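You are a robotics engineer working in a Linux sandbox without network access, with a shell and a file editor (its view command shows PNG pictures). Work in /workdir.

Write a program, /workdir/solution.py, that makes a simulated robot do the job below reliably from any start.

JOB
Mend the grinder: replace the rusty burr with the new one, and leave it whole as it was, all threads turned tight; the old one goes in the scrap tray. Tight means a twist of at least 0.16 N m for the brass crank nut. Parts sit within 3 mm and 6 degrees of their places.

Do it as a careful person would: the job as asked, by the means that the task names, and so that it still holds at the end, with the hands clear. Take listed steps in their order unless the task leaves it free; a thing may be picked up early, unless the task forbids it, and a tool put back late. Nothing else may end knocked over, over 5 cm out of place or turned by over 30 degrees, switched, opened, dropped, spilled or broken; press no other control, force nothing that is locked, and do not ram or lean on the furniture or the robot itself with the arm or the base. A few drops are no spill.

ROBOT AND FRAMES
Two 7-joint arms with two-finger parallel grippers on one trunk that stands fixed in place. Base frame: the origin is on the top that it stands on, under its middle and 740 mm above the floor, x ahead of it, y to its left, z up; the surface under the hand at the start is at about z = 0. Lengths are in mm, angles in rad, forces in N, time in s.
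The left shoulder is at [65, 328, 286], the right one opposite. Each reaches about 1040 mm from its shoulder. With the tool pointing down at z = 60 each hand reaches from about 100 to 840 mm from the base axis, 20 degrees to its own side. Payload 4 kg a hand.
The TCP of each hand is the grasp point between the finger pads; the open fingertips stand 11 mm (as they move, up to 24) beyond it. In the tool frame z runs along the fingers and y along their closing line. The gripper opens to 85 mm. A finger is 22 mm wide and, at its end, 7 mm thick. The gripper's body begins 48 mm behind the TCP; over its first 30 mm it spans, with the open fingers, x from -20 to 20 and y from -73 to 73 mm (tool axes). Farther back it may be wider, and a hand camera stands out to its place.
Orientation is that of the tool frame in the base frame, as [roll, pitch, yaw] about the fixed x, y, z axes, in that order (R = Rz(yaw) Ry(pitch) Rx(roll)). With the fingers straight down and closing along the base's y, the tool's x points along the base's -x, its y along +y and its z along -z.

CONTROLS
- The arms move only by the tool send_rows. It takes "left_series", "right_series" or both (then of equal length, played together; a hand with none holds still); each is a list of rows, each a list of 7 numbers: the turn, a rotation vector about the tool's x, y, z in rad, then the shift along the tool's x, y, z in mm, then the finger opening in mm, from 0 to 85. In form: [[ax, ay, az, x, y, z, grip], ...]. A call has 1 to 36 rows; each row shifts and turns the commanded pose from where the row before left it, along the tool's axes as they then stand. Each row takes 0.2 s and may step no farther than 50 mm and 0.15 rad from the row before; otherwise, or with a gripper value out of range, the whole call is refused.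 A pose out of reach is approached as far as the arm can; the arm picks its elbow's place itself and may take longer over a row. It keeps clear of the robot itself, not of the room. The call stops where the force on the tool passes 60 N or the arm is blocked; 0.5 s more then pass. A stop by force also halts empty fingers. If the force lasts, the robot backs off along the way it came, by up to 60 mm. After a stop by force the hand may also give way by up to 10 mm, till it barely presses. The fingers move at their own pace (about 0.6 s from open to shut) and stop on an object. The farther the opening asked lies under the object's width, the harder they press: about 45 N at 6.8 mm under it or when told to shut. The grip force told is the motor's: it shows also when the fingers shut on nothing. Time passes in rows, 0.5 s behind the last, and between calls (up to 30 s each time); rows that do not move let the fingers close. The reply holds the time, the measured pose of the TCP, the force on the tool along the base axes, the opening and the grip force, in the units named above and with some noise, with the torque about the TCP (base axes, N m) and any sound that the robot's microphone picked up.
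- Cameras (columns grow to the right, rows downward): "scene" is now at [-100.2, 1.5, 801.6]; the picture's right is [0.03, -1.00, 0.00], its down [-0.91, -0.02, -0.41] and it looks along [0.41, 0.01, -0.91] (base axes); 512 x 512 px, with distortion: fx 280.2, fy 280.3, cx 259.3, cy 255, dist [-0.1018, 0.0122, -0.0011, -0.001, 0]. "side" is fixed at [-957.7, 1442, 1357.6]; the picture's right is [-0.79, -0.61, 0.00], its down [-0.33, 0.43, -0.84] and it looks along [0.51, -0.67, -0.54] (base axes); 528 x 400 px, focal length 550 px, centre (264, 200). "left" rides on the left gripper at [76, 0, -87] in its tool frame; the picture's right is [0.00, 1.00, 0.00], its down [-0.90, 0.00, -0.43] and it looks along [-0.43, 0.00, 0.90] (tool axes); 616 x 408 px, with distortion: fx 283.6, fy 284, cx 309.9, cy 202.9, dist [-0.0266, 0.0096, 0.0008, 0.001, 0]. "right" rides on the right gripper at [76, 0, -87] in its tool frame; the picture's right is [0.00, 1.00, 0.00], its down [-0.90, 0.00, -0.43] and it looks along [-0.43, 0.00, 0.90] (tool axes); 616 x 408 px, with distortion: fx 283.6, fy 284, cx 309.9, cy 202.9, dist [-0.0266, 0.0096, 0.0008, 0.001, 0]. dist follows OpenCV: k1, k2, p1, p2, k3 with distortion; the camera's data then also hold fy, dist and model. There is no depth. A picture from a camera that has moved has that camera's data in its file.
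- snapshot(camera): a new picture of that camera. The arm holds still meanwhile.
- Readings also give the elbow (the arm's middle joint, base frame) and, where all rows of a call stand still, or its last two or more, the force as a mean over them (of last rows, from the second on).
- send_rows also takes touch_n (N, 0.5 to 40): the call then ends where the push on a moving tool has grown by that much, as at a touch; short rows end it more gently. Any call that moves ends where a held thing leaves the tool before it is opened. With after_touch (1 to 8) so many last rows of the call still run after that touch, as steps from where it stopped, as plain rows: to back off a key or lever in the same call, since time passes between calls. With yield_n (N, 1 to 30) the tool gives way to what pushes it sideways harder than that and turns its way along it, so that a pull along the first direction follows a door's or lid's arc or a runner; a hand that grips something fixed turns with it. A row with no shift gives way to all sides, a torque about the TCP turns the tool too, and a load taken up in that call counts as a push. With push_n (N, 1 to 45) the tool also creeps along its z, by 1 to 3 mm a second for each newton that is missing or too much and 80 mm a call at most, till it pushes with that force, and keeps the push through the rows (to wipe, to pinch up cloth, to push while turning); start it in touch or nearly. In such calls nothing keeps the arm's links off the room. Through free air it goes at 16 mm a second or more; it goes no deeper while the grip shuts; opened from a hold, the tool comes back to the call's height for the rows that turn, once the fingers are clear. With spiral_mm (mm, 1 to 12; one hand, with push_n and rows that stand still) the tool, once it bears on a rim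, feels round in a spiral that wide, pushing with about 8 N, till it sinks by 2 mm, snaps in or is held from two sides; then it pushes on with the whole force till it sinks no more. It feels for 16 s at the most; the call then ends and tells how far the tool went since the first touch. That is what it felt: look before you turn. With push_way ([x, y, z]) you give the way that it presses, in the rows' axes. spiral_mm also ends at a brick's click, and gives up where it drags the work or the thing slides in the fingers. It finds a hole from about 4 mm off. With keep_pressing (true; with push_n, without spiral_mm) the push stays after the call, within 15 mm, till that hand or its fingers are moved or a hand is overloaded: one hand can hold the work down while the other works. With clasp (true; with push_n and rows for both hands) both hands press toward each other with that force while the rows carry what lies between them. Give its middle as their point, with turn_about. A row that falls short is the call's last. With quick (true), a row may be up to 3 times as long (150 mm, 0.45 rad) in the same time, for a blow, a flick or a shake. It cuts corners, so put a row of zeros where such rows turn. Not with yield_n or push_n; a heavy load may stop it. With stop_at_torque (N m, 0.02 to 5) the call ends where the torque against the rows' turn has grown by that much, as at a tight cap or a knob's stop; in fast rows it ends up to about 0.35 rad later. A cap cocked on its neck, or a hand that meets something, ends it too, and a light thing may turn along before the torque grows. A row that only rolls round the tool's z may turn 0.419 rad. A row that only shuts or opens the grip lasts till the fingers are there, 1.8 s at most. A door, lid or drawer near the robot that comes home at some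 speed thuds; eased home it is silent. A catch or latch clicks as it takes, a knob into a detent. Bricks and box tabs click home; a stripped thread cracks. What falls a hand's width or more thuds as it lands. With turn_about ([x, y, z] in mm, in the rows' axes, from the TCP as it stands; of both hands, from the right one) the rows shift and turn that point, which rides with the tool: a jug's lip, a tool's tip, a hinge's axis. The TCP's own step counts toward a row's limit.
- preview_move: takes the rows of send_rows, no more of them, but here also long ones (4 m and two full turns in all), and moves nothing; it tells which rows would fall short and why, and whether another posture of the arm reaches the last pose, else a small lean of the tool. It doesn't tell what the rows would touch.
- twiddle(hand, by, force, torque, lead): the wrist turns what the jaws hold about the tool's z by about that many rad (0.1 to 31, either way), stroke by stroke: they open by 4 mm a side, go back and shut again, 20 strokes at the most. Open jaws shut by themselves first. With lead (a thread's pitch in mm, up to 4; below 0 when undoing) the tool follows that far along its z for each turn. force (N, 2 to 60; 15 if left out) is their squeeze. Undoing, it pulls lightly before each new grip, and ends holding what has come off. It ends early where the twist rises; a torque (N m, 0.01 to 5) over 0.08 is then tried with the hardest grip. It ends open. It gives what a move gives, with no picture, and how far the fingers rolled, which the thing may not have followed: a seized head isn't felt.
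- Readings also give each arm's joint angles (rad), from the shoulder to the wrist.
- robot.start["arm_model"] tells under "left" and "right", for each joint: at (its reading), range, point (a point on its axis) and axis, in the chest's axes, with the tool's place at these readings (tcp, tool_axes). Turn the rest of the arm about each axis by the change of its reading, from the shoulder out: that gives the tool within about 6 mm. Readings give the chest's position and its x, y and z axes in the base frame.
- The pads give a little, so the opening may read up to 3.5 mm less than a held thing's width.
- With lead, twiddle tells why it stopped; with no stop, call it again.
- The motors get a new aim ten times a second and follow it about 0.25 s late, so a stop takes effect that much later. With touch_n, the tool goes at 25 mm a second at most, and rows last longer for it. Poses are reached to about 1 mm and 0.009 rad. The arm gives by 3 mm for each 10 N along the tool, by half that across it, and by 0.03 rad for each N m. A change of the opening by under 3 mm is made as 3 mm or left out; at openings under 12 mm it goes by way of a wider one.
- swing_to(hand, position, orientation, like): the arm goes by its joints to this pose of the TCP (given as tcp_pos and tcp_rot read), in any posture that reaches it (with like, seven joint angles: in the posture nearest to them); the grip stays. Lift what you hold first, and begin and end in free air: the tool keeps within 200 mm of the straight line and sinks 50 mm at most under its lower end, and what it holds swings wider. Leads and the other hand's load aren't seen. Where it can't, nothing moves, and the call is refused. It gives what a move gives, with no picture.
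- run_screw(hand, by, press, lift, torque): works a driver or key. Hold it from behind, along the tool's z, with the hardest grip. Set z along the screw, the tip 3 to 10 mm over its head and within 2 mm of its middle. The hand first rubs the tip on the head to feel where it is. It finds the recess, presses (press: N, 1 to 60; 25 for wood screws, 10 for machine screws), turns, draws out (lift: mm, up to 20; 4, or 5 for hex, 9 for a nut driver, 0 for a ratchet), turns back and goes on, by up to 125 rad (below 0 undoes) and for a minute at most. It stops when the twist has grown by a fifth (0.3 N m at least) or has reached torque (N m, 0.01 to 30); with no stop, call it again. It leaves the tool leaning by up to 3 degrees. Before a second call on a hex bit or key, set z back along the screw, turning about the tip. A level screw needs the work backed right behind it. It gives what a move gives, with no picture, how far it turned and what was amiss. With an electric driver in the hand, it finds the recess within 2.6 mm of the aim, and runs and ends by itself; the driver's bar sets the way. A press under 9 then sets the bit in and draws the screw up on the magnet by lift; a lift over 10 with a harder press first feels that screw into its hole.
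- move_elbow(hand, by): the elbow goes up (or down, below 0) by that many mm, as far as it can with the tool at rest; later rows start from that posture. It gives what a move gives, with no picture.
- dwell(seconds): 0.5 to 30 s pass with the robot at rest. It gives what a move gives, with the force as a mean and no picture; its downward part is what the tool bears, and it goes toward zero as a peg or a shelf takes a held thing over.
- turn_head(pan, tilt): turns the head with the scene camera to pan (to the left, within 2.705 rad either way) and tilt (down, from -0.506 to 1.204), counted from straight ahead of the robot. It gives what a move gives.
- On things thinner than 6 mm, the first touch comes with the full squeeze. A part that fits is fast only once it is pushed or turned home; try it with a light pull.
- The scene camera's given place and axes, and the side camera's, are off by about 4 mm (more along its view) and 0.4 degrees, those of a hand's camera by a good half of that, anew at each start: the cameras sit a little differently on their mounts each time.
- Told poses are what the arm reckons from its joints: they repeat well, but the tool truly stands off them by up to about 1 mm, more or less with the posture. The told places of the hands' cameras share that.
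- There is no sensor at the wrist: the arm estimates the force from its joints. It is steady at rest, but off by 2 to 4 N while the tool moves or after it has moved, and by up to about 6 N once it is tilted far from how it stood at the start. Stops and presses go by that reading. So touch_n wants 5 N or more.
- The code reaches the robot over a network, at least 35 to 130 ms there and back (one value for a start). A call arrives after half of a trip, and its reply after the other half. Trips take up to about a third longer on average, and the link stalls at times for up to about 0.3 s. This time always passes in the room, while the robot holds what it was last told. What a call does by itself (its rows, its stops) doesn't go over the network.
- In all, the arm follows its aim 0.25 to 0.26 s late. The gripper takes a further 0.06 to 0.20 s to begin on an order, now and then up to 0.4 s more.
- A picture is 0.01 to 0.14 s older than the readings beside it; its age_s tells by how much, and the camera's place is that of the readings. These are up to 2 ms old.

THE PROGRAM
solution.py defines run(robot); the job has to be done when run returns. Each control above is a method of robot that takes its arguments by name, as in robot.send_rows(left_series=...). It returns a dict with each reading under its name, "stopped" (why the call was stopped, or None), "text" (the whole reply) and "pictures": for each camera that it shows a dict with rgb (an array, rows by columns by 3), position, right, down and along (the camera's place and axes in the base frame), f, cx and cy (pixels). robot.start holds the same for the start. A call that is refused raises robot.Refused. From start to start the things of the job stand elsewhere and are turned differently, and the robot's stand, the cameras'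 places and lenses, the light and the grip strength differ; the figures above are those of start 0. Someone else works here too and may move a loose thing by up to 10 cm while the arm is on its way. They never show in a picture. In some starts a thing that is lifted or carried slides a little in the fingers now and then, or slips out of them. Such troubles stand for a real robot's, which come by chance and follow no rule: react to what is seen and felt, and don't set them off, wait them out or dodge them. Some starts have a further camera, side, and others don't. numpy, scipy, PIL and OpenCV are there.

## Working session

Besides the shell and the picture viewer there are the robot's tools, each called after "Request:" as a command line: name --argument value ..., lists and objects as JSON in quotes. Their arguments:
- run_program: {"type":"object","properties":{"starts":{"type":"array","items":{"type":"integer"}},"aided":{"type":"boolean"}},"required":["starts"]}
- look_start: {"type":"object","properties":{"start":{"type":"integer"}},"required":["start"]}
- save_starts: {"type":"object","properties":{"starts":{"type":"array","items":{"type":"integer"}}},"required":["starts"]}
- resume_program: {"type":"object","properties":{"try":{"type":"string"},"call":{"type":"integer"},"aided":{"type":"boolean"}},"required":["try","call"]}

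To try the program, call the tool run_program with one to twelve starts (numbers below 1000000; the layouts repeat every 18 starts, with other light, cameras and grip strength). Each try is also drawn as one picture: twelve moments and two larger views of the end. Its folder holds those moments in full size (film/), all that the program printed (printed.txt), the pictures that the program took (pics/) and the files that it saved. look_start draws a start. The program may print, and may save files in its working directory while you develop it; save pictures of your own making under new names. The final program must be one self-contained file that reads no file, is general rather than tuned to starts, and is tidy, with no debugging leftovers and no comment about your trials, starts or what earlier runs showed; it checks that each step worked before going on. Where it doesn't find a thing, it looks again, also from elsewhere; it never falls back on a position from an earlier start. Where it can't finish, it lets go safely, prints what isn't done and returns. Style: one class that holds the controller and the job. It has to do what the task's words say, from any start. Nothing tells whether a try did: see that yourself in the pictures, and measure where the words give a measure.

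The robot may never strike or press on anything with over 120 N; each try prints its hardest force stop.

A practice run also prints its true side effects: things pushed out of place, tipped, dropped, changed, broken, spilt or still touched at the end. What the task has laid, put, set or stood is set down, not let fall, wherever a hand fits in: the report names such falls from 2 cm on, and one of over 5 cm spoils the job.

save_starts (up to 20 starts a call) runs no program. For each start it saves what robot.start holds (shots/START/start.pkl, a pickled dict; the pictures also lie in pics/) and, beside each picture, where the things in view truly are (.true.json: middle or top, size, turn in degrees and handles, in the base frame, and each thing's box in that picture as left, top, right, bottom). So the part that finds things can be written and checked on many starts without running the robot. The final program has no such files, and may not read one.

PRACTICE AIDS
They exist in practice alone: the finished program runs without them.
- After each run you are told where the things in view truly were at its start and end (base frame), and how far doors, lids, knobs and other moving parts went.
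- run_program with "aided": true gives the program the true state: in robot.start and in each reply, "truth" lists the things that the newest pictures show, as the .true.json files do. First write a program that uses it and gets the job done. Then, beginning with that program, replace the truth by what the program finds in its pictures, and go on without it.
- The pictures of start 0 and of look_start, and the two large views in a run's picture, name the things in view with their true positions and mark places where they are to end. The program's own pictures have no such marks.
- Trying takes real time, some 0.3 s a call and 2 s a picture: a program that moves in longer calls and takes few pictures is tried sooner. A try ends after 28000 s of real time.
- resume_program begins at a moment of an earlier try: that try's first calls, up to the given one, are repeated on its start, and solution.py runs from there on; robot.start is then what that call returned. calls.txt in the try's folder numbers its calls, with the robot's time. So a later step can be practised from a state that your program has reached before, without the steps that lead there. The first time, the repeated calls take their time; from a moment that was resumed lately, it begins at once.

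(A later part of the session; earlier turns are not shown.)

```bash
cd /workdir && cat src/vision.py src/motion.py
```

```text
    # ------------------------------------------------------------------ pictures

    def develop(self, picture, tool=None, opening=None):
        """A picture with its camera, its gradients and how much each pixel looks like each material."""
        rgb = picture['rgb'].astype(np.float32)
        soft = cv2.GaussianBlur(rgb, (0, 0), 0.8)
        camera = self.pose(picture['position'])
        camera[:3, :3] = np.column_stack([picture['right'], picture['down'], picture['along']])
        view = SimpleNamespace(
            told=camera, camera=camera if tool is None else camera @ self.mount, tool=tool,
            focal=np.array([picture['f'], picture.get('fy', picture['f'])]),
            middle=np.array([picture['cx'], picture['cy']]) - 0.5, lens=picture.get('dist', np.zeros(5)),
            slopes=[cv2.Sobel(soft, cv2.CV_32F, *order) / 8 for order in ((1, 0), (0, 1))],
            clear=np.ones(rgb.shape[:2], np.float32))
        if tool is not None:
            for finger in self.fingers(opening):
                self.paint(view, view.clear, self.apply(tool, finger), 0)
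            view.clear = cv2.erode(view.clear, np.ones((7, 7)))
        level = np.log(soft + 8)
        tone = np.dstack([level[..., 1], level[..., 0] - level[..., 1], level[..., 2] - level[..., 1]])
        if self.wood is None:
            ahead = self.grid(np.arange(150, 650, 10), np.arange(-250, 250, 10), [0])
            self.wood = np.median(self.pick(tone, self.project(view, ahead)), 0)
        wood, pixels = self.wood, tone[::3, ::3].reshape(-1, 3)
        for width in (0.13, 0.09, 0.06):
            alike = pixels[(np.abs(pixels - wood) < [0.7, width, 1.3 * width]).all(1)]
            wood = np.median(alike, 0) if len(alike) > 300 else wood
        view.maps = self.materials(*np.moveaxis(tone - wood, -1, 0))
        return view

    def materials(self, light, red, blue):
        """Likeness to each material, from brightness and colour relative to the table's wood."""
        ramp = self.ramp
        grey = ramp(blue - red, 0.12, 0.22) * ramp(red, 0.06, 0)
        maps = {
            'wood': ramp(np.abs(red), 0.1, 0.06) * ramp(np.abs(blue), 0.15, 0.1) * ramp(light, -0.8, -0.6),
            'dark': ramp(light, -0.45, -0.7) * ramp(red, 0.25, 0.1),
            'steel': grey * ramp(light, -0.75, -0.5),
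            'brass': ramp(blue, -0.09, -0.18) * ramp(red, 0.3, 0.2) * ramp(light, -0.9, -0.6),
            'copper': ramp(red, 0.12, 0.22) * ramp(blue, 0.14, 0.06),
            'rust': ramp(red, 0.15, 0.28) * ramp(blue, 0.06, -0.02),
            'red': ramp(red, 0.25, 0.42) * ramp(blue, -0.08, 0),
            'paper': grey * ramp(blue, 0.1, 0.15) * ramp(light, -0.4, -0.2),
        }
        return {**maps, **{'no ' + name: 1 - image for name, image in maps.items()}}

    def fingers(self, opening):
        """Both fingers with their links, as solids in the tool frame."""
        gap, tip = opening / 2, self.fingertip(opening)
        finger = np.vstack([self.grid([-11, 11], [gap, gap + 8], [tip]), self.grid([-11, 11], [gap], [tip - 38]),
                            self.grid([-14, 14], [gap + 22], [tip - 30])])
        links = np.vstack([self.grid([-20, 20], [gap + 3, gap + 28], [tip - 45]), self.grid([-20, 20], [12, 73], [-62])])
        return [solid * [1, side, 1] for solid in (finger, links) for side in (1, -1)]

    @staticmethod
    def fingertip(opening):
        """How far the fingertips stand beyond the TCP."""
        return np.sqrt(57.15 ** 2 - (opening / 2 - 5.9) ** 2) - 33.15

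    @staticmethod
    def project(view, points):
        local = (points - view.camera[:3, 3]) @ view.camera[:3, :3]
        depth = np.maximum(local[..., 2], 1.0)
        x, y = np.clip(local[..., 0] / depth, -4, 4), np.clip(local[..., 1] / depth, -4, 4)
        k1, k2, p1, p2, k3 = view.lens
        r2 = x * x + y * y
        gain = 1 + r2 * (k1 + r2 * (k2 + r2 * k3))
        bent = np.stack([x * gain + 2 * p1 * x * y + p2 * (r2 + 2 * x * x),
                         y * gain + 2 * p2 * x * y + p1 * (r2 + 2 * y * y)], -1)
        return bent * view.focal + view.middle

    @staticmethod
    def pick(image, pixels):
        """The image's values at the nearest pixels, zero outside it."""
        column, row = np.moveaxis(np.rint(pixels).astype(int), -1, 0)
        inside = (column >= 0) & (column < image.shape[1]) & (row >= 0) & (row < image.shape[0])
        values = image[row * inside, column * inside]
        values[~inside] = 0
        return values

    def paint(self, view, image, solid, value):
        pixels = np.clip(self.project(view, solid), -2000, 2000)
        cv2.fillConvexPoly(image, cv2.convexHull(np.rint(pixels).astype(np.int32)), value)

    def mask(self, view, names, moved=np.eye(4)):
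        """Where the view is hidden neither by the fingers nor by these things."""
        clear = np.ones_like(view.clear)
        for name in names:
            for solid in self.shapes[name].bulk:
                self.paint(view, clear, self.apply(moved @ self.at[name], solid), 0)
        return view.clear * cv2.erode(clear, np.ones((5, 5)))

    def likeness(self, view, name, places, yaw, clear, first=None):
        """How well the colours fit a thing that stands at each of the places, from 0 to 1."""
        shape, turn = self.shapes[name], self.pose(turn=yaw * UP)
        probes = shape.probes + [(material, points + self.SEAT[part] * UP) for part in ('hopper', 'nut')
                                 if name == 'body' and part in self.fitted for material, points in self.shapes[part].probes]
        groups = [(view.maps[material], places[:, None] + self.apply(turn, points)) for material, points in probes]
        if shape.halo:
            height, radius = shape.halo
            middles = places + height * UP
            ray = middles - view.camera[:3, 3]
            ray /= norm(ray, axis=1, keepdims=True)
            across = np.cross(ray, view.camera[:3, 0])
            across /= norm(across, axis=1, keepdims=True)
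            around = self.ring(radius, 0, count=16)[:, :2] @ np.stack([across, np.cross(ray, across)], 1)
            groups.append((view.maps['no ' + shape.probes[0][0]], middles[:, None] + around))
        score = 1.0
        for image, points in groups[:first]:
            pixels = self.project(view, points)
            seen = self.pick(clear, pixels)
            score = score * (self.pick(image, pixels) * seen).sum(1) / np.maximum(seen.sum(1), 0.7 * seen.shape[1])
        return score

    def spot(self, view, name, places, step, clear):
        """The most likely pose of a thing among the places, by its colours, and how well they fit."""
        places = places[self.likeness(view, name, places, 0.0, clear, first=1) > 0.25]
        if not len(places):
            return np.eye(4), 0.0
        yaws = self.shapes[name].yaws if name != 'body' else np.zeros(1)
        spread = yaws[1] if len(yaws) > 1 else 0.0
        for _ in range(3):
            scores = np.array([self.likeness(view, name, places, yaw, clear) for yaw in yaws])
            turn, place = np.unravel_index(scores.argmax(), scores.shape)
            good = (scores[turn] >= 0.98 * scores.max()) & (norm(places - places[place], axis=1) < 4 * step)
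            best, yaw = places[good].mean(0), yaws[turn]
            step, spread = step / 2, spread / 2
            places = best + self.grid(np.arange(-4, 5), np.arange(-4, 5), [0]) * step
            yaws = np.unique(yaw + spread * np.arange(-2, 3))
        return self.pose(best, yaw * UP), scores.max()

    def outline(self, view, name, pose, clear):
        """Points on a thing's visible edges, in its own frame, and the edges' normals in the picture."""
        shape = self.shapes[name]
        hulls = []
        for solid in shape.solids:
            pixels = self.project(view, self.apply(pose, solid)).astype(np.float32)
            order = cv2.convexHull(pixels, returnPoints=False)[:, 0]
            hulls.append((solid[order], pixels[order]))
        from_above = (view.camera[:3, 3] - pose[:3, 3]) @ pose[:3, 2] > 0
        loops = [corners for corners, _ in hulls] + shape.lines * int(from_above)
        points, normals = [], []
        for index, corners in enumerate(loops):
            corners = np.vstack([corners, corners[:1]])
            pixels = self.project(view, self.apply(pose, corners))
            run = np.r_[0, np.cumsum(norm(np.diff(pixels, axis=0), axis=1))]
            marks = np.linspace(0, run[-1], int(np.clip(run[-1] / 4, 16, 60)), endpoint=False) + 0.3
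            before, here, after = (np.column_stack([np.interp(marks + shift, run, axis) for axis in corners.T])
                                   for shift in (-0.3, 0, 0.3))
            pixels = self.project(view, self.apply(pose, here))
            along = self.project(view, self.apply(pose, after)) - self.project(view, self.apply(pose, before))
            keep = self.pick(clear, pixels) > 0
            for other, (_, hull) in enumerate(hulls):
                if index < len(hulls) and other != index:
                    keep &= [cv2.pointPolygonTest(hull, tuple(pixel), True) < -1.5 for pixel in pixels]
            points.append(here[keep])
            normals.append((along[:, ::-1] * [1, -1] / (norm(along, axis=1, keepdims=True) + 1e-9))[keep])
        return np.vstack(points), np.vstack(normals)

    @staticmethod
    def contrast(view, pixels, normals):
        """The strength of edges with these normals at these pixels (points by trials by 2)."""
        gx, gy = (cv2.remap(slope, pixels.astype(np.float32), None, cv2.INTER_CUBIC) for slope in view.slopes)
        nx, ny = normals[:, 0, None, None], normals[:, 1, None, None]
        across, along = norm(gx * nx + gy * ny, axis=-1), norm(gx * ny - gy * nx, axis=-1)
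        return np.maximum(across - 0.5 * along, 0)

    def shift_onto_edges(self, view, name, poses, reach, clear, plane=np.eye(3)[:2]):
        """The pose, among these shifted by up to reach in a plane, whose outline best lies on edges."""
        steps = np.linspace(-reach, reach, 2 * int(min(reach / 0.7, 14)) + 1)
        shifts = self.grid(steps, steps) @ plane
        best = (0.0, poses[0])
        for pose in poses:
            points, normals = self.outline(view, name, pose, clear)
            if len(points) >= 12:
                strength = self.contrast(view, self.project(view, self.apply(pose, points)[:, None] + shifts), normals)
                support = (strength / (strength + 8)).mean(0)
                if support.max() > best[0]:
                    best = (support.max(), self.pose(shifts[support.argmax()]) @ pose)
        return best[1]

    def edges(self, view, name, pose, width, clear):
        """The edges found within width pixels of a thing's outline: points, normals, pixels, weights."""
        points, normals = self.outline(view, name, pose, clear)
        if not len(points):
            return points, normals, normals, np.zeros(0)
        offsets = np.arange(-width, width + 0.01, 0.25)
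        pixels = self.project(view, self.apply(pose, points))
        strength = self.contrast(view, pixels[:, None] + normals[:, None] * offsets[:, None], normals)
        peaks = strength * (strength >= np.roll(strength, 1, 1)) * (strength >= np.roll(strength, -1, 1))
        peaks[:, [0, -1]] = 0
        best = (peaks * np.exp(-(offsets / width) ** 2)).argmax(1)
        peak = peaks[np.arange(len(points)), best]
        return points, normals, pixels + normals * offsets[best, None], self.ramp(peak, 2, 8)

    def fit(self, sightings, spread, arrange):
        """Fit parameters, with priors of this spread, so that outlines lie on the pictures' edges.

        sightings lists (view, name, mask); arrange(x) gives the pose for each of them.
        Returns the parameters and, for each sighting, the share of its outline that lies on an edge.
        """
        spread = np.array(spread, float)
        x = np.zeros(len(spread))

        def misses(x):
            return [((self.project(view, self.apply(pose, points)) - pixels) * normals).sum(1)
                    for (view, _, _), pose, (points, normals, pixels, _) in zip(sightings, arrange(x * spread), found)]

        for width, scale in ((4, 1.2), (3, 0.7), (2, 0.45), (2, 0.35)):
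            found = [self.edges(view, name, pose, width, clear) for (view, name, clear), pose in zip(sightings, arrange(x * spread))]
            weights = np.concatenate([each[3] for each in found])
            for _ in range(3):
                trust = np.sqrt(weights / (1 + (np.concatenate(misses(x)) / scale) ** 2))
                x = least_squares(lambda x: np.r_[np.concatenate(misses(x)) * trust, x], x, max_nfev=3).x
        shares = [(each[3] * (np.abs(miss) < 0.9)).sum() / max(len(miss), 24) for miss, each in zip(misses(x), found)]
        return x * spread, shares

    def refine(self, view, name, pose, spread, clear):
        """A thing's pose from its edges; spread bounds its shifts and turns along and about its own axes."""
        x, shares = self.fit([(view, name, clear)], spread, lambda x: [pose @ self.pose(x[:3], x[3:])])
        return pose @ self.pose(x[:3], x[3:]), shares[0]

    # ------------------------------------------------------------------ the arm

    def call(self, control, **arguments):
        reply = getattr(self.robot, control)(**arguments)
        self.readings.update(reply)
        return reply

    def reading(self, name):
        return np.array(self.readings[f'{self.hand}_{name}'], float)

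    def tool(self, hand=None):
        hand = hand or self.hand
        turn = Rotation.from_euler('xyz', self.readings[hand + '_tcp_rot']).as_rotvec()
        return self.pose(self.readings[hand + '_tcp_pos'], turn)

    def chain(self, hand, angles):
        """The joints' places and the tool's pose at these joint angles."""
        model = self.robot.start['arm_model'][hand]
        frame = self.pose(self.readings['chest position'])
        frame[:3, :3] = np.transpose(self.readings['chest axes'])
        joints = []
        for point, axis, angle in zip(np.array(model['point']), np.array(model['axis']), np.subtract(angles, model['at'])):
            joints.append(self.apply(frame, point))
            frame = frame @ self.pose(point, axis / norm(axis) * angle) @ self.pose(-point)
        tool = self.pose(model['tcp'])
        tool[:3, :3] = np.transpose(model['tool_axes'])
        return joints, frame @ tool

    def rest(self, hand):
        """Swing an arm, elbow up, to where it hides little of the table."""
        goal = self.chain(hand, self.REST)[1]
        for _ in range(2):
            try:
                self.call('swing_to', hand=hand, position=goal[:3, 3].tolist(), like=self.REST,
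                          orientation=Rotation.from_matrix(goal[:3, :3]).as_euler('xyz').tolist())
                break
            except self.robot.Refused:
                self.call('move_elbow', hand=hand, by=200)
        if hand == self.hand:
            self.aim = self.tool()

    @staticmethod
    def between(start, goal):
        """The turn and the shift, in start's own axes, that lead to goal."""
        step = inv(start) @ goal
        return Rotation.from_matrix(step[:3, :3]).as_rotvec(), step[:3, 3]

    def rows(self, path, step, turn_step=0.145):
        """The rows that lead from the present aim through these poses, and the pose after each row."""
        rows, poses = [], [self.aim]
        for goal in path:
            start, (turn, shift) = poses[-1], self.between(poses[-1], goal)
            rolling = norm([*shift, *turn[:2]]) < 1e-7
            count = int(np.ceil(max(norm(shift) / step, norm(turn) / max(turn_step, 0.41 * rolling), 1)))
            for share in np.arange(1, count + 1) / count:
                poses.append(start @ self.pose(shift * share, turn * share))
                rows.append(np.r_[(*self.between(*poses[-2:]), self.opening)].round(6).tolist())
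        return rows, poses[1:]

    def reachable(self, path):
        """Whether the arm could follow this path all the way."""
        path = [path[0], *path[1:-2:1 + len(path) // 30], *path[-2:]]
        reply = self.robot.preview_move(**{self.hand + '_series': self.rows(path, 900.0, 3.0)[0]})
        return 'hand would fall short' not in reply['text']

    def follow(self, path, step=30.0, **options):
        """Move the tool through these poses. Returns whether it was stopped on the way.

        Half of what the tool then lacks is made up in the next move, unless the grinder holds it back.
        """
        rows, poses = self.rows(path, step)
        share = 0.0 if self.held in self.fitted else 0.5
        for first in range(0, len(rows), 36):
            reply = self.call('send_rows', **{self.hand + '_series': rows[first:first + 36]}, **options)
            goal = poses[:first + 36][-1]
            turn, shift = self.between(goal, self.tool())
            short = norm(shift) > (6 if share else 9) or norm(turn) > 0.05
            self.aim = self.tool() if reply['stopped'] or short else goal @ self.pose(shift * share, turn * share)
            self.check_width()
            if reply['stopped']:
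                return True
            if short:
                raise self.Setback('the arm fell short of its aim')
        return False

    def move(self, path, step=30.0, **options):
        if self.follow(path, step, **options):
            raise self.Setback('the hand met something on its way')

    def raised(self, pose, by):
        return self.pose(by * UP) @ pose

    def jaws(self, opening):
        self.opening = float(opening)
        self.call('send_rows', **{self.hand + '_series': [[0.0] * 6 + [self.opening]]})

    def check_width(self):
        if self.held:
            self.at[self.held] = self.tool() @ self.hold
            if self.reading('gripper_width') < self.GRIPS[self.held].width - 4.5:
                self.lose(self.held, 'has slipped out of the fingers')

    def centre(self, goal, point):
        """Go to a tool pose until this point of the tool, by the readings, is over its aim."""
        for _ in range(5):
            self.move([goal], 6.0)
            if norm((self.apply(self.tool(), point) - self.apply(goal, point))[:2]) < 0.35:
                break

    # ------------------------------------------------------------------ planning

    def posture(self, tools):
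        """For tool poses taken with the elbow up: their strain, the wrist's roll, the elbows and wrists."""
        wrists = tools[:, :3, 3] - self.HAND * tools[:, :3, 2]
        span = norm(wrists - self.shoulder, axis=1, keepdims=True)
        line = (wrists - self.shoulder) / span
        above = UP - line * line[:, 2:]
        above /= norm(above, axis=1, keepdims=True)
        along = np.clip((self.UPPER_ARM ** 2 - self.FOREARM ** 2 + span ** 2) / (2 * span), 0, self.UPPER_ARM)
        elbows = self.shoulder + along * line + np.sqrt(self.UPPER_ARM ** 2 - along ** 2) * above
        forearm = (wrists - elbows) / norm(wrists - elbows, axis=1, keepdims=True)
        local = np.einsum('nij,ni->nj', tools[:, :3, :3], forearm)
        bend = np.arccos(np.clip(local[:, 2], -1, 1))
        under = (np.cross(np.cross(above, line), forearm) * tools[:, :3, 2]).sum(1)
        excess = [(span[:, 0] - 690) / 15, (320 - span[:, 0]) / 25, (0.65 - bend) / 0.12, (bend - 1.8) / 0.08, (0.15 - under) / 0.12]
        return (np.maximum(excess, 0) ** 2).sum(0), np.arctan2(local[:, 1], local[:, 0]), elbows, wrists

    def distance(self, points, skip=()):
        """About how far the points are from the nearest known thing."""
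        nearest = np.full(points.shape[:-1], 1000.0)
        for name, pose in self.at.items():
            if name not in skip and name != self.held:
                local = self.apply(inv(pose), points)
                for faces in self.shapes[name].faces:
                    nearest = np.minimum(nearest, (local @ faces[:, :3].T + faces[:, 3]).max(-1))
        return nearest

    def crowding(self, tools, skip=(), load=True):
        """A cost for each tool pose that grows as the hand, the forearm or the load come near a thing."""
        balls = self.HAND_BALLS
        if self.held and load:
            corners = self.apply(self.hold, np.vstack([solid[::6] for solid in self.shapes[self.held].bulk]))
            balls = np.vstack([balls, np.column_stack([corners, np.full(len(corners), 3.0)])])
        _, _, elbows, wrists = self.posture(tools)
        points = np.einsum('nij,bj->nbi', tools[:, :3, :3], balls[:, :3]) + tools[:, None, :3, 3]
        forearm = wrists[:, None] + (elbows - wrists)[:, None] * np.array([[0.3], [0.6], [1.0]])
        gap = (self.distance(np.concatenate([points, forearm], 1), skip) - np.r_[balls[:, 3], 55, 55, 60]).min(1)
        return (np.maximum(35 - gap, 0) / 10) ** 2

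    def unease(self, tools, skip=()):
        """How poorly each tool pose suits for work: strain, roll, crowding, and a wrist beyond the table."""
        strain, roll, _, wrists = self.posture(tools)
        beyond = [max(0, 60 - cv2.pointPolygonTest(self.table, (x, y), True)) / 60 for x, y, _ in wrists]
        return strain + 0.25 * roll ** 2 + self.crowding(tools, skip, load=False) + np.square(beyond)

    def best_yaw(self, place, hold, rise, skip=(), extra=None, swing=0.0):
        """The upright pose at a place whose tool pose, hold in its frame, suits best there and rise above.

        extra gives a further cost for each yaw; swing is the room wanted for turning to either side.
        """
        yaws = np.arange(36) * np.pi / 18
        poses = np.array([self.pose(place, yaw * UP) for yaw in yaws])
        cost = self.unease(poses @ hold, skip) + self.unease(self.raised(poses @ hold, rise), skip)
        if extra:
            cost += extra(yaws)
        return poses[maximum_filter1d(cost, 1 + 2 * round(swing / yaws[1]), mode='wrap').argmin()]

    def split(self, tool):
        """A tool's attitude as a yaw about the vertical, followed by a lean about a level axis."""
        axis = np.cross(-UP, tool[:3, 2])
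        lean = axis / max(norm(axis), 1e-9) * np.arctan2(norm(axis), -tool[2, 2])
        return self.yaw_of(self.pose(turn=-lean) @ tool @ DOWN), lean

    def routes(self, goal):
        """Ways up, across and down to a tool pose, at several heights and either way round, the best first."""
        start = self.aim
        (yaw, lean), (end_yaw, end_lean) = self.split(start), self.split(goal)
        lowest = min(max(start[2, 3], goal[2, 3]), self.CLEAR)
        side = np.sign(self.shoulder[1])
        rolled = -side * self.reading('joint angles')[6]
        routes = []
        for sweep in self.wrap(end_yaw - yaw) + 2 * np.pi * np.arange(-1, 2):
            count = max(norm(goal[:2, 3] - start[:2, 3]) / 30, abs(sweep) / 0.14, norm(end_lean - lean) / 0.1)
            level = np.array([self.pose((start[:3, 3] + share * (goal[:3, 3] - start[:3, 3])) * [1, 1, 0],
                                        lean + share * (end_lean - lean))
                              @ self.pose(turn=(yaw + share * sweep) * UP) @ DOWN
                              for share in np.linspace(0, 1, 2 + int(count))])
            for height in [lowest] + [z for z in (140, 190, 240, 270, 300, 350, 400) if z > lowest]:
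                across = self.raised(level, height)
                strain, roll, _, _ = self.posture(across)
                roll = np.unwrap(roll)
                roll = np.abs(roll + 2 * np.pi * np.round((rolled - roll[0]) / (2 * np.pi)) + 0.12 * side)
                wound = max(roll.max() - max(np.pi, roll[0]), 0)
                cost = strain.max() + 2 * self.crowding(across).max() + 300 * wound + height / 200 + abs(sweep) / 10
                routes.append((cost, [*across, goal]))
        routes.sort(key=lambda route: route[0])
        return [route for cost, route in routes[:5] if cost < routes[0][0] + 12]

    def travel(self, goal):
        """Go to a tool pose by the best way that the arm can follow; it feels its way down."""
        for route in self.routes(goal):
            if self.reachable(route):
                break
        else:
            self.awkward.append(goal[:3, 3] * [1, 1, 0])
            raise self.NoWay('the arm finds no way to its aim')
        self.move([*route[:-1], self.raised(goal, max(min(route[-2][2, 3], self.CLEAR) - goal[2, 3], 0))], 32.0)
        self.mind_elbow()
        if self.aim[2, 3] > goal[2, 3] + 3:
            self.move([goal], 10.0, touch_n=12)

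    def mind_elbow(self):
        _, roll, elbows, _ = self.posture(self.tool()[None])
        sunk = elbows[0, 2] - self.reading('elbow')[2]
        if sunk > 60 and abs(roll[0]) < 2.4:
            self.call('move_elbow', hand=self.hand, by=float(sunk))
            self.aim = self.tool()
            self.check_width()
```

```bash
cd /workdir && cat src/find.py
```

```text
    # ------------------------------------------------------------------ finding things

    def look(self):
        picture = self.call('snapshot', camera=self.hand)['pictures'][self.hand]
        return self.develop(picture, self.tool(), self.reading('gripper_width'))

    def places(self, step):
        """Places all over the table."""
        low, high = self.table.min((0, 1)), self.table.max((0, 1))
        places = self.grid(np.arange(low[0], high[0], step), np.arange(low[1], high[1], step), [0])
        return places[self.pick(self.inland, self.cell(places)) > 10]

    @staticmethod
    def cell(places):
        """The column and row of places in the maps of the table."""
        return (places[..., 1::-1] + [900, 0]) / 10

    def map_table(self, view):
        """The table's outline, and maps of the distance from it and from anything that isn't bare wood."""
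        cells = self.grid(np.arange(0, 1400, 10), np.arange(-900, 900, 10), [0])
        wood = (self.pick(view.maps['wood'], self.project(view, cells)) > 0.5).reshape(140, 180).astype(np.uint8)
        wood = cv2.morphologyEx(cv2.medianBlur(wood, 3), cv2.MORPH_OPEN, np.ones((5, 5)))
        count, labels, stats, _ = cv2.connectedComponentsWithStats(wood)
        if count < 2:
            raise self.Failed('no table is in sight')
        wood = labels == 1 + stats[1:, cv2.CC_STAT_AREA].argmax()
        self.table = cv2.convexHull(cells[wood.ravel(), :2].astype(np.float32))
        inside = cv2.fillConvexPoly(np.zeros(wood.shape, np.uint8), np.rint(self.cell(self.table[:, 0])).astype(np.int32), 1)
        self.bare, self.inland = (10 * cv2.distanceTransform(np.pad(image.astype(np.uint8), 1), cv2.DIST_L2, 5)[1:-1, 1:-1]
                                  for image in (wood, inside))

    def survey(self, names, pan=0.0, tilt=1.0):
        """Look for these things with the head's camera. Returns those that it found."""
        self.call('turn_head', pan=pan, tilt=tilt)
        view = self.develop(self.call('snapshot', camera='scene')['pictures']['scene'])
        if self.table is None:
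            self.map_table(view)
        found = []
        for name in names:
            step, least = {'leaflet': (20, 0.3), 'body': (10, 0.25), 'tray': (14, 0.35)}.get(name, (6, 0.4))
            clear = self.mask(view, [other for other in ('leaflet', 'body') if other in self.at and other != name != 'leaflet'])
            pose, score = self.spot(view, name, self.places(step), step, clear)
            if score > least:
                if name == 'leaflet':
                    poses = [pose @ self.pose((x, 0, 0), yaw * UP) for x in (-50, 0, 50) for yaw in (-0.04, 0, 0.04)]
                    pose = self.shift_onto_edges(view, name, poses, 30, clear)
                self.record(name, pose)
                found.append(name)
        return found

    def seat(self, name):
        """A part's pose on the grinder."""
        return self.at['body'] @ self.pose(self.SEAT[name] * UP, (self.crank_yaw or 0.0) * (name == 'crank') * UP)

    def record(self, name, pose):
        """Note where a thing is; what sits on the grinder goes with it."""
        if name == 'body' and name in self.at:
            quarters = np.round(self.wrap(self.yaw_of(self.at[name]) - self.yaw_of(pose)) / (np.pi / 2))
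            pose = pose @ self.pose(turn=quarters * np.pi / 2 * UP)
        self.at[name] = pose
        if name == 'body':
            self.at.update({part: pose @ place for part, place in self.fitted.items()})

    def hiders(self, name):
        """The things that may stand in front of this one."""
        if name == 'body':
            return [self.held] if self.held else []
        return [other for other in self.at if other not in (name, 'tray', 'idle hand') and (other, name) != ('old burr', 'tray')]

    def lock(self, view, name, poses, reach, clear, height=0.5):
        """Fit a standing thing's outline, starting near these poses."""
        if name == 'body':
            for rough in (True, False):
                pose = self.shift_onto_edges(view, name, poses, reach, clear) if rough else pose
                pose, share = self.refine(view, name, pose, [3, 3, height, 1e-4, 1e-4, 0.04], clear)
                clear = clear * self.mask(view, self.fitted, pose @ inv(self.at['body']))
            return pose, share
        pose = self.shift_onto_edges(view, name, poses, reach, clear)
        return self.refine(view, name, pose, [3, 3, height, 1e-4, 1e-4, 0.05 if len(self.shapes[name].yaws) > 1 else 1e-4], clear)

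    def locate(self, view, name, reach=140.0):
        """Find the grinder, or a thing on the table, within reach of where it was. Returns whether it was seen."""
        clear = self.mask(view, self.hiders(name))
        height = 0.6 if self.crank_yaw is not None else 3.0
        step = 7 if name in ('body', 'tray', 'hopper') else 4
        places = self.places(step)
        if name in self.at:
            pose, share = self.lock(view, name, [self.at[name]], 4, clear, height)
            if share > 0.8 or share > 0.55 and self.likeness(view, name, pose[None, :3, 3], self.yaw_of(pose), clear)[0] > 0.1:
                self.record(name, pose)
                return True
            places = places[norm(places[:, :2] - self.at[name][:2, 3], axis=1) < reach]
        pose, score = self.spot(view, name, places, step, clear)
        if score < 0.08:
            return False
        turns = {'body': self.shapes['body'].yaws, 'tray': np.arange(-4, 5) * 0.05, 'crank': np.arange(-3, 4) * 0.04}.get(name, [0])
        pose, share = self.lock(view, name, [pose @ self.pose(turn=turn * UP) for turn in turns], 12 if step > 4 else 7, clear, height)
        if share > 0.5:
            self.record(name, pose)
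        return share > 0.5

    def on_shaft(self, view, name):
        """Find a part on the shaft, at its seat or above it. Returns whether it was seen."""
        clear = self.mask(view, ['nut'] if 'nut' in self.fitted and name != 'nut' else [])
        seat = self.at['body'] @ self.pose(self.SEAT[name] * UP)
        if name == 'crank':
            poses = [seat @ self.pose(turn=yaw * UP) @ self.pose(turn=(0, 0.07, 0)) for yaw in np.arange(120) * np.pi / 60]
            spread = [0.5, 0.5, 0.3, 0.01, 0.05, 0.05]
        elif name in ('nut', 'hopper'):
            poses, spread = [self.raised(seat, height) for height in np.arange(0, 15, 1.5)], [0.5, 0.5, 2, 0.01, 0.01, 1e-4]
        else:
            poses, spread = [seat], [0.5, 0.5, 0.2, 1e-4, 1e-4, 1e-4]
        pose, share = self.refine(view, name, self.shift_onto_edges(view, name, poses, 0.7, clear), spread, clear)
        colour = self.likeness(view, name, pose[None, :3, 3], self.yaw_of(pose), clear, first=1)[0]
        if share < (0.68 if name == 'hopper' else 0.5) or colour < 0.3 and share < 0.7:
            return False
        pose[:2, 3] = seat[:2, 3]
        self.at[name], self.fitted[name] = pose, inv(self.at['body']) @ pose
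        return True

    def overlook(self, place, height=270.0):
        """Look down on a place from this height, the hand leaning where it has to."""
        holds = [self.pose(height * UP, (0, lean, 0)) @ DOWN for lean in (0.0, 0.35, 0.675)]
        tools = np.array([self.best_yaw(place * [1, 1, 0], hold, 0) @ hold for hold in holds])
        self.travel(tools[(self.unease(tools) + [0, 0.5, 1]).argmin()])
        return self.look()

    def glance(self, name, place):
        """Look for a thing from above a place, if the arm gets there."""
        try:
            return self.locate(self.overlook(place), name, np.inf)
        except self.NoWay:
            return False

    def search(self, name):
        """Look for a thing from above its last place, then from the head, then all over the table."""
        if name in self.at and self.glance(name, self.at[name][:3, 3]):
            return
        if not self.held:
            self.travel(self.chain(self.hand, self.REST)[1])
            if self.survey([name]) and self.glance(name, self.at[name][:3, 3]):
                return
        places = self.places(170)
        places = places[(np.abs(norm(places[:, :2] - self.shoulder[:2], axis=1) - 510) < 300)
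                        & (self.distance(places + 300 * UP) > 90) & (self.pick(self.inland, self.cell(places)) > 60)]
        while len(places):
            nearest = norm(places[:, :2] - self.aim[:2, 3], axis=1).argmin()
            if self.glance(name, places[nearest]):
                return
            places = np.delete(places, nearest, 0)
        raise self.Failed(f'the {name} is nowhere to be seen')

    def find(self, name, leeway=15.0):
        """See a thing from where the hand is, or else search for it. Returns whether it was where expected."""
        before, view = self.at[name], self.look()
        watched = 'body' if name in self.fitted else name
        if not self.locate(view, watched):
            self.search(watched)
            return False
        if name in self.fitted and not self.on_shaft(view, name):
            self.lose(name, 'is not on the shaft')
        turn, shift = self.between(before, self.at[name])
        return norm(shift) < leeway and (norm(turn) < 0.2 or len(self.shapes[name].yaws) == 1)

    def lose(self, name, how):
        """Note that a part has to be looked for, below its last place."""
        self.lost, self.held = name, None
        self.fitted.pop(name, None)
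        self.at[name] = self.pose(self.at[name][:3, 3] * [1, 1, 0])
        raise self.Setback(f'the {name} {how}')

    def seek(self, name):
        """Look for a lost part, first on the shaft if it was lost near the grinder."""
        if norm(self.at[name][:2, 3] - self.at['body'][:2, 3]) < 60:
            view = self.overlook(self.at['body'][:3, 3], 235)
            if self.locate(view, 'body') and self.on_shaft(view, name):
                return
        self.search(name)

    def calibrate(self):
        """Find how the hand's camera sits on its mount, from views of the grinder as the hand rolls above it."""
        self.search('body')
        view = self.overlook(self.at['body'][:3, 3])
        views, seen = [], []
        yaw = self.split(self.aim)[0] - self.posture(self.aim[None])[1][0]
        for roll in (None, -1.9, 0.0, 1.9):
            if roll is not None:
                self.travel(self.pose(self.at['body'][:3, 3] + 235 * UP, (yaw + roll) * UP) @ DOWN)
                view = self.look()
            before = self.at['body']
            if not self.locate(view, 'body') or norm(self.at['body'][:2, 3] - before[:2, 3]) > 14:
                raise self.Setback('the grinder is not where it was')
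            body = self.at['body']
            sightings = [(view, 'body', self.mask(view, self.fitted)), (view, 'nut', view.clear)]
            x, _ = self.fit(sightings, [3, 3, 3, 0.006, 0.006, 0.03], lambda x: [
                body @ self.pose(x[:3], x[3:]) @ self.pose(z * UP) for z in (0, self.SEAT['nut'])])
            views.append(view)
            seen.append(inv(view.camera) @ body @ self.pose(x[:3], x[3:]))
        marks = np.vstack([self.grid([-48, 48], [-48, 48], [72]), [self.SHAFT_TOP * UP] * 3])
        spread = np.array([3, 3, 3, 0.005, 0.005, 0.005, 9, 9, 1, 0.1])
        upright = self.pose(body[:3, 3] * [1, 1, 0], self.yaw_of(body) * UP)

        def unpack(x):
            x = x * spread
            return self.pose(x[:3], x[3:6]), upright @ self.pose(x[6:9], x[9] * UP)

        def misses(x):
            mount, body = unpack(x)
            return np.ravel([self.apply(view.told @ mount @ pose, marks) - self.apply(body, marks) for view, pose in zip(views, seen)])

        x = least_squares(lambda x: np.r_[misses(x) / 0.6, x], np.zeros(10)).x
        if misses(x).std() > 0.9:
            raise self.Setback('the views of the grinder do not agree')
        self.mount, body = unpack(x)
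        self.record('body', body)
        view = views[0]
        view.camera = view.told @ self.mount
        if not self.on_shaft(view, 'crank'):
            raise self.Setback('the crank is not to be seen on the grinder')
        self.crank_yaw = self.yaw_of(self.fitted['crank'])

    def fit_hold(self, view, pose, spread):
        """The held part's pose from its edges; spread bounds its shifts and turns at the fingertips."""
        tips = view.tool @ self.pose(15 * UP)
        x, shares = self.fit([(view, self.held, view.clear)], spread, lambda x: [tips @ self.pose(x[:3], x[3:]) @ inv(tips) @ pose])
        return tips @ self.pose(x[:3], x[3:]) @ inv(tips) @ pose, shares[0]

    def measure_hold(self, view):
        """See how the part sits in the fingers: as deep as it did, unless it has clearly slid."""
        name, expected = self.held, view.tool @ self.hold
        across, along = view.tool[:3, 0], view.tool[:3, 2]
        near = self.shift_onto_edges(view, name, [expected], 3.5, view.clear, np.array([across, 0.2 * view.tool[:3, 1]]))
        far = self.shift_onto_edges(view, name, [self.pose(2 * along) @ expected], 6, view.clear, np.array([0.5 * across, along]))
        pose, share = self.fit_hold(view, near, [1.5, 0.7, 0.2, 0.002, 0.01, 0.002])
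        slid, better = self.fit_hold(view, far, [1.5, 0.7, 2.0, 0.002, 0.02, 0.002])
        if abs((slid[:3, 3] - expected[:3, 3]) @ along + 0.8) > 2.2 and better > share + 0.1:
            pose, share = slid, better
        if share < 0.4:
            raise self.Setback(f'the {name} does not sit in the fingers as it should')
        self.hold = inv(view.tool) @ pose
        self.at[name] = pose
```

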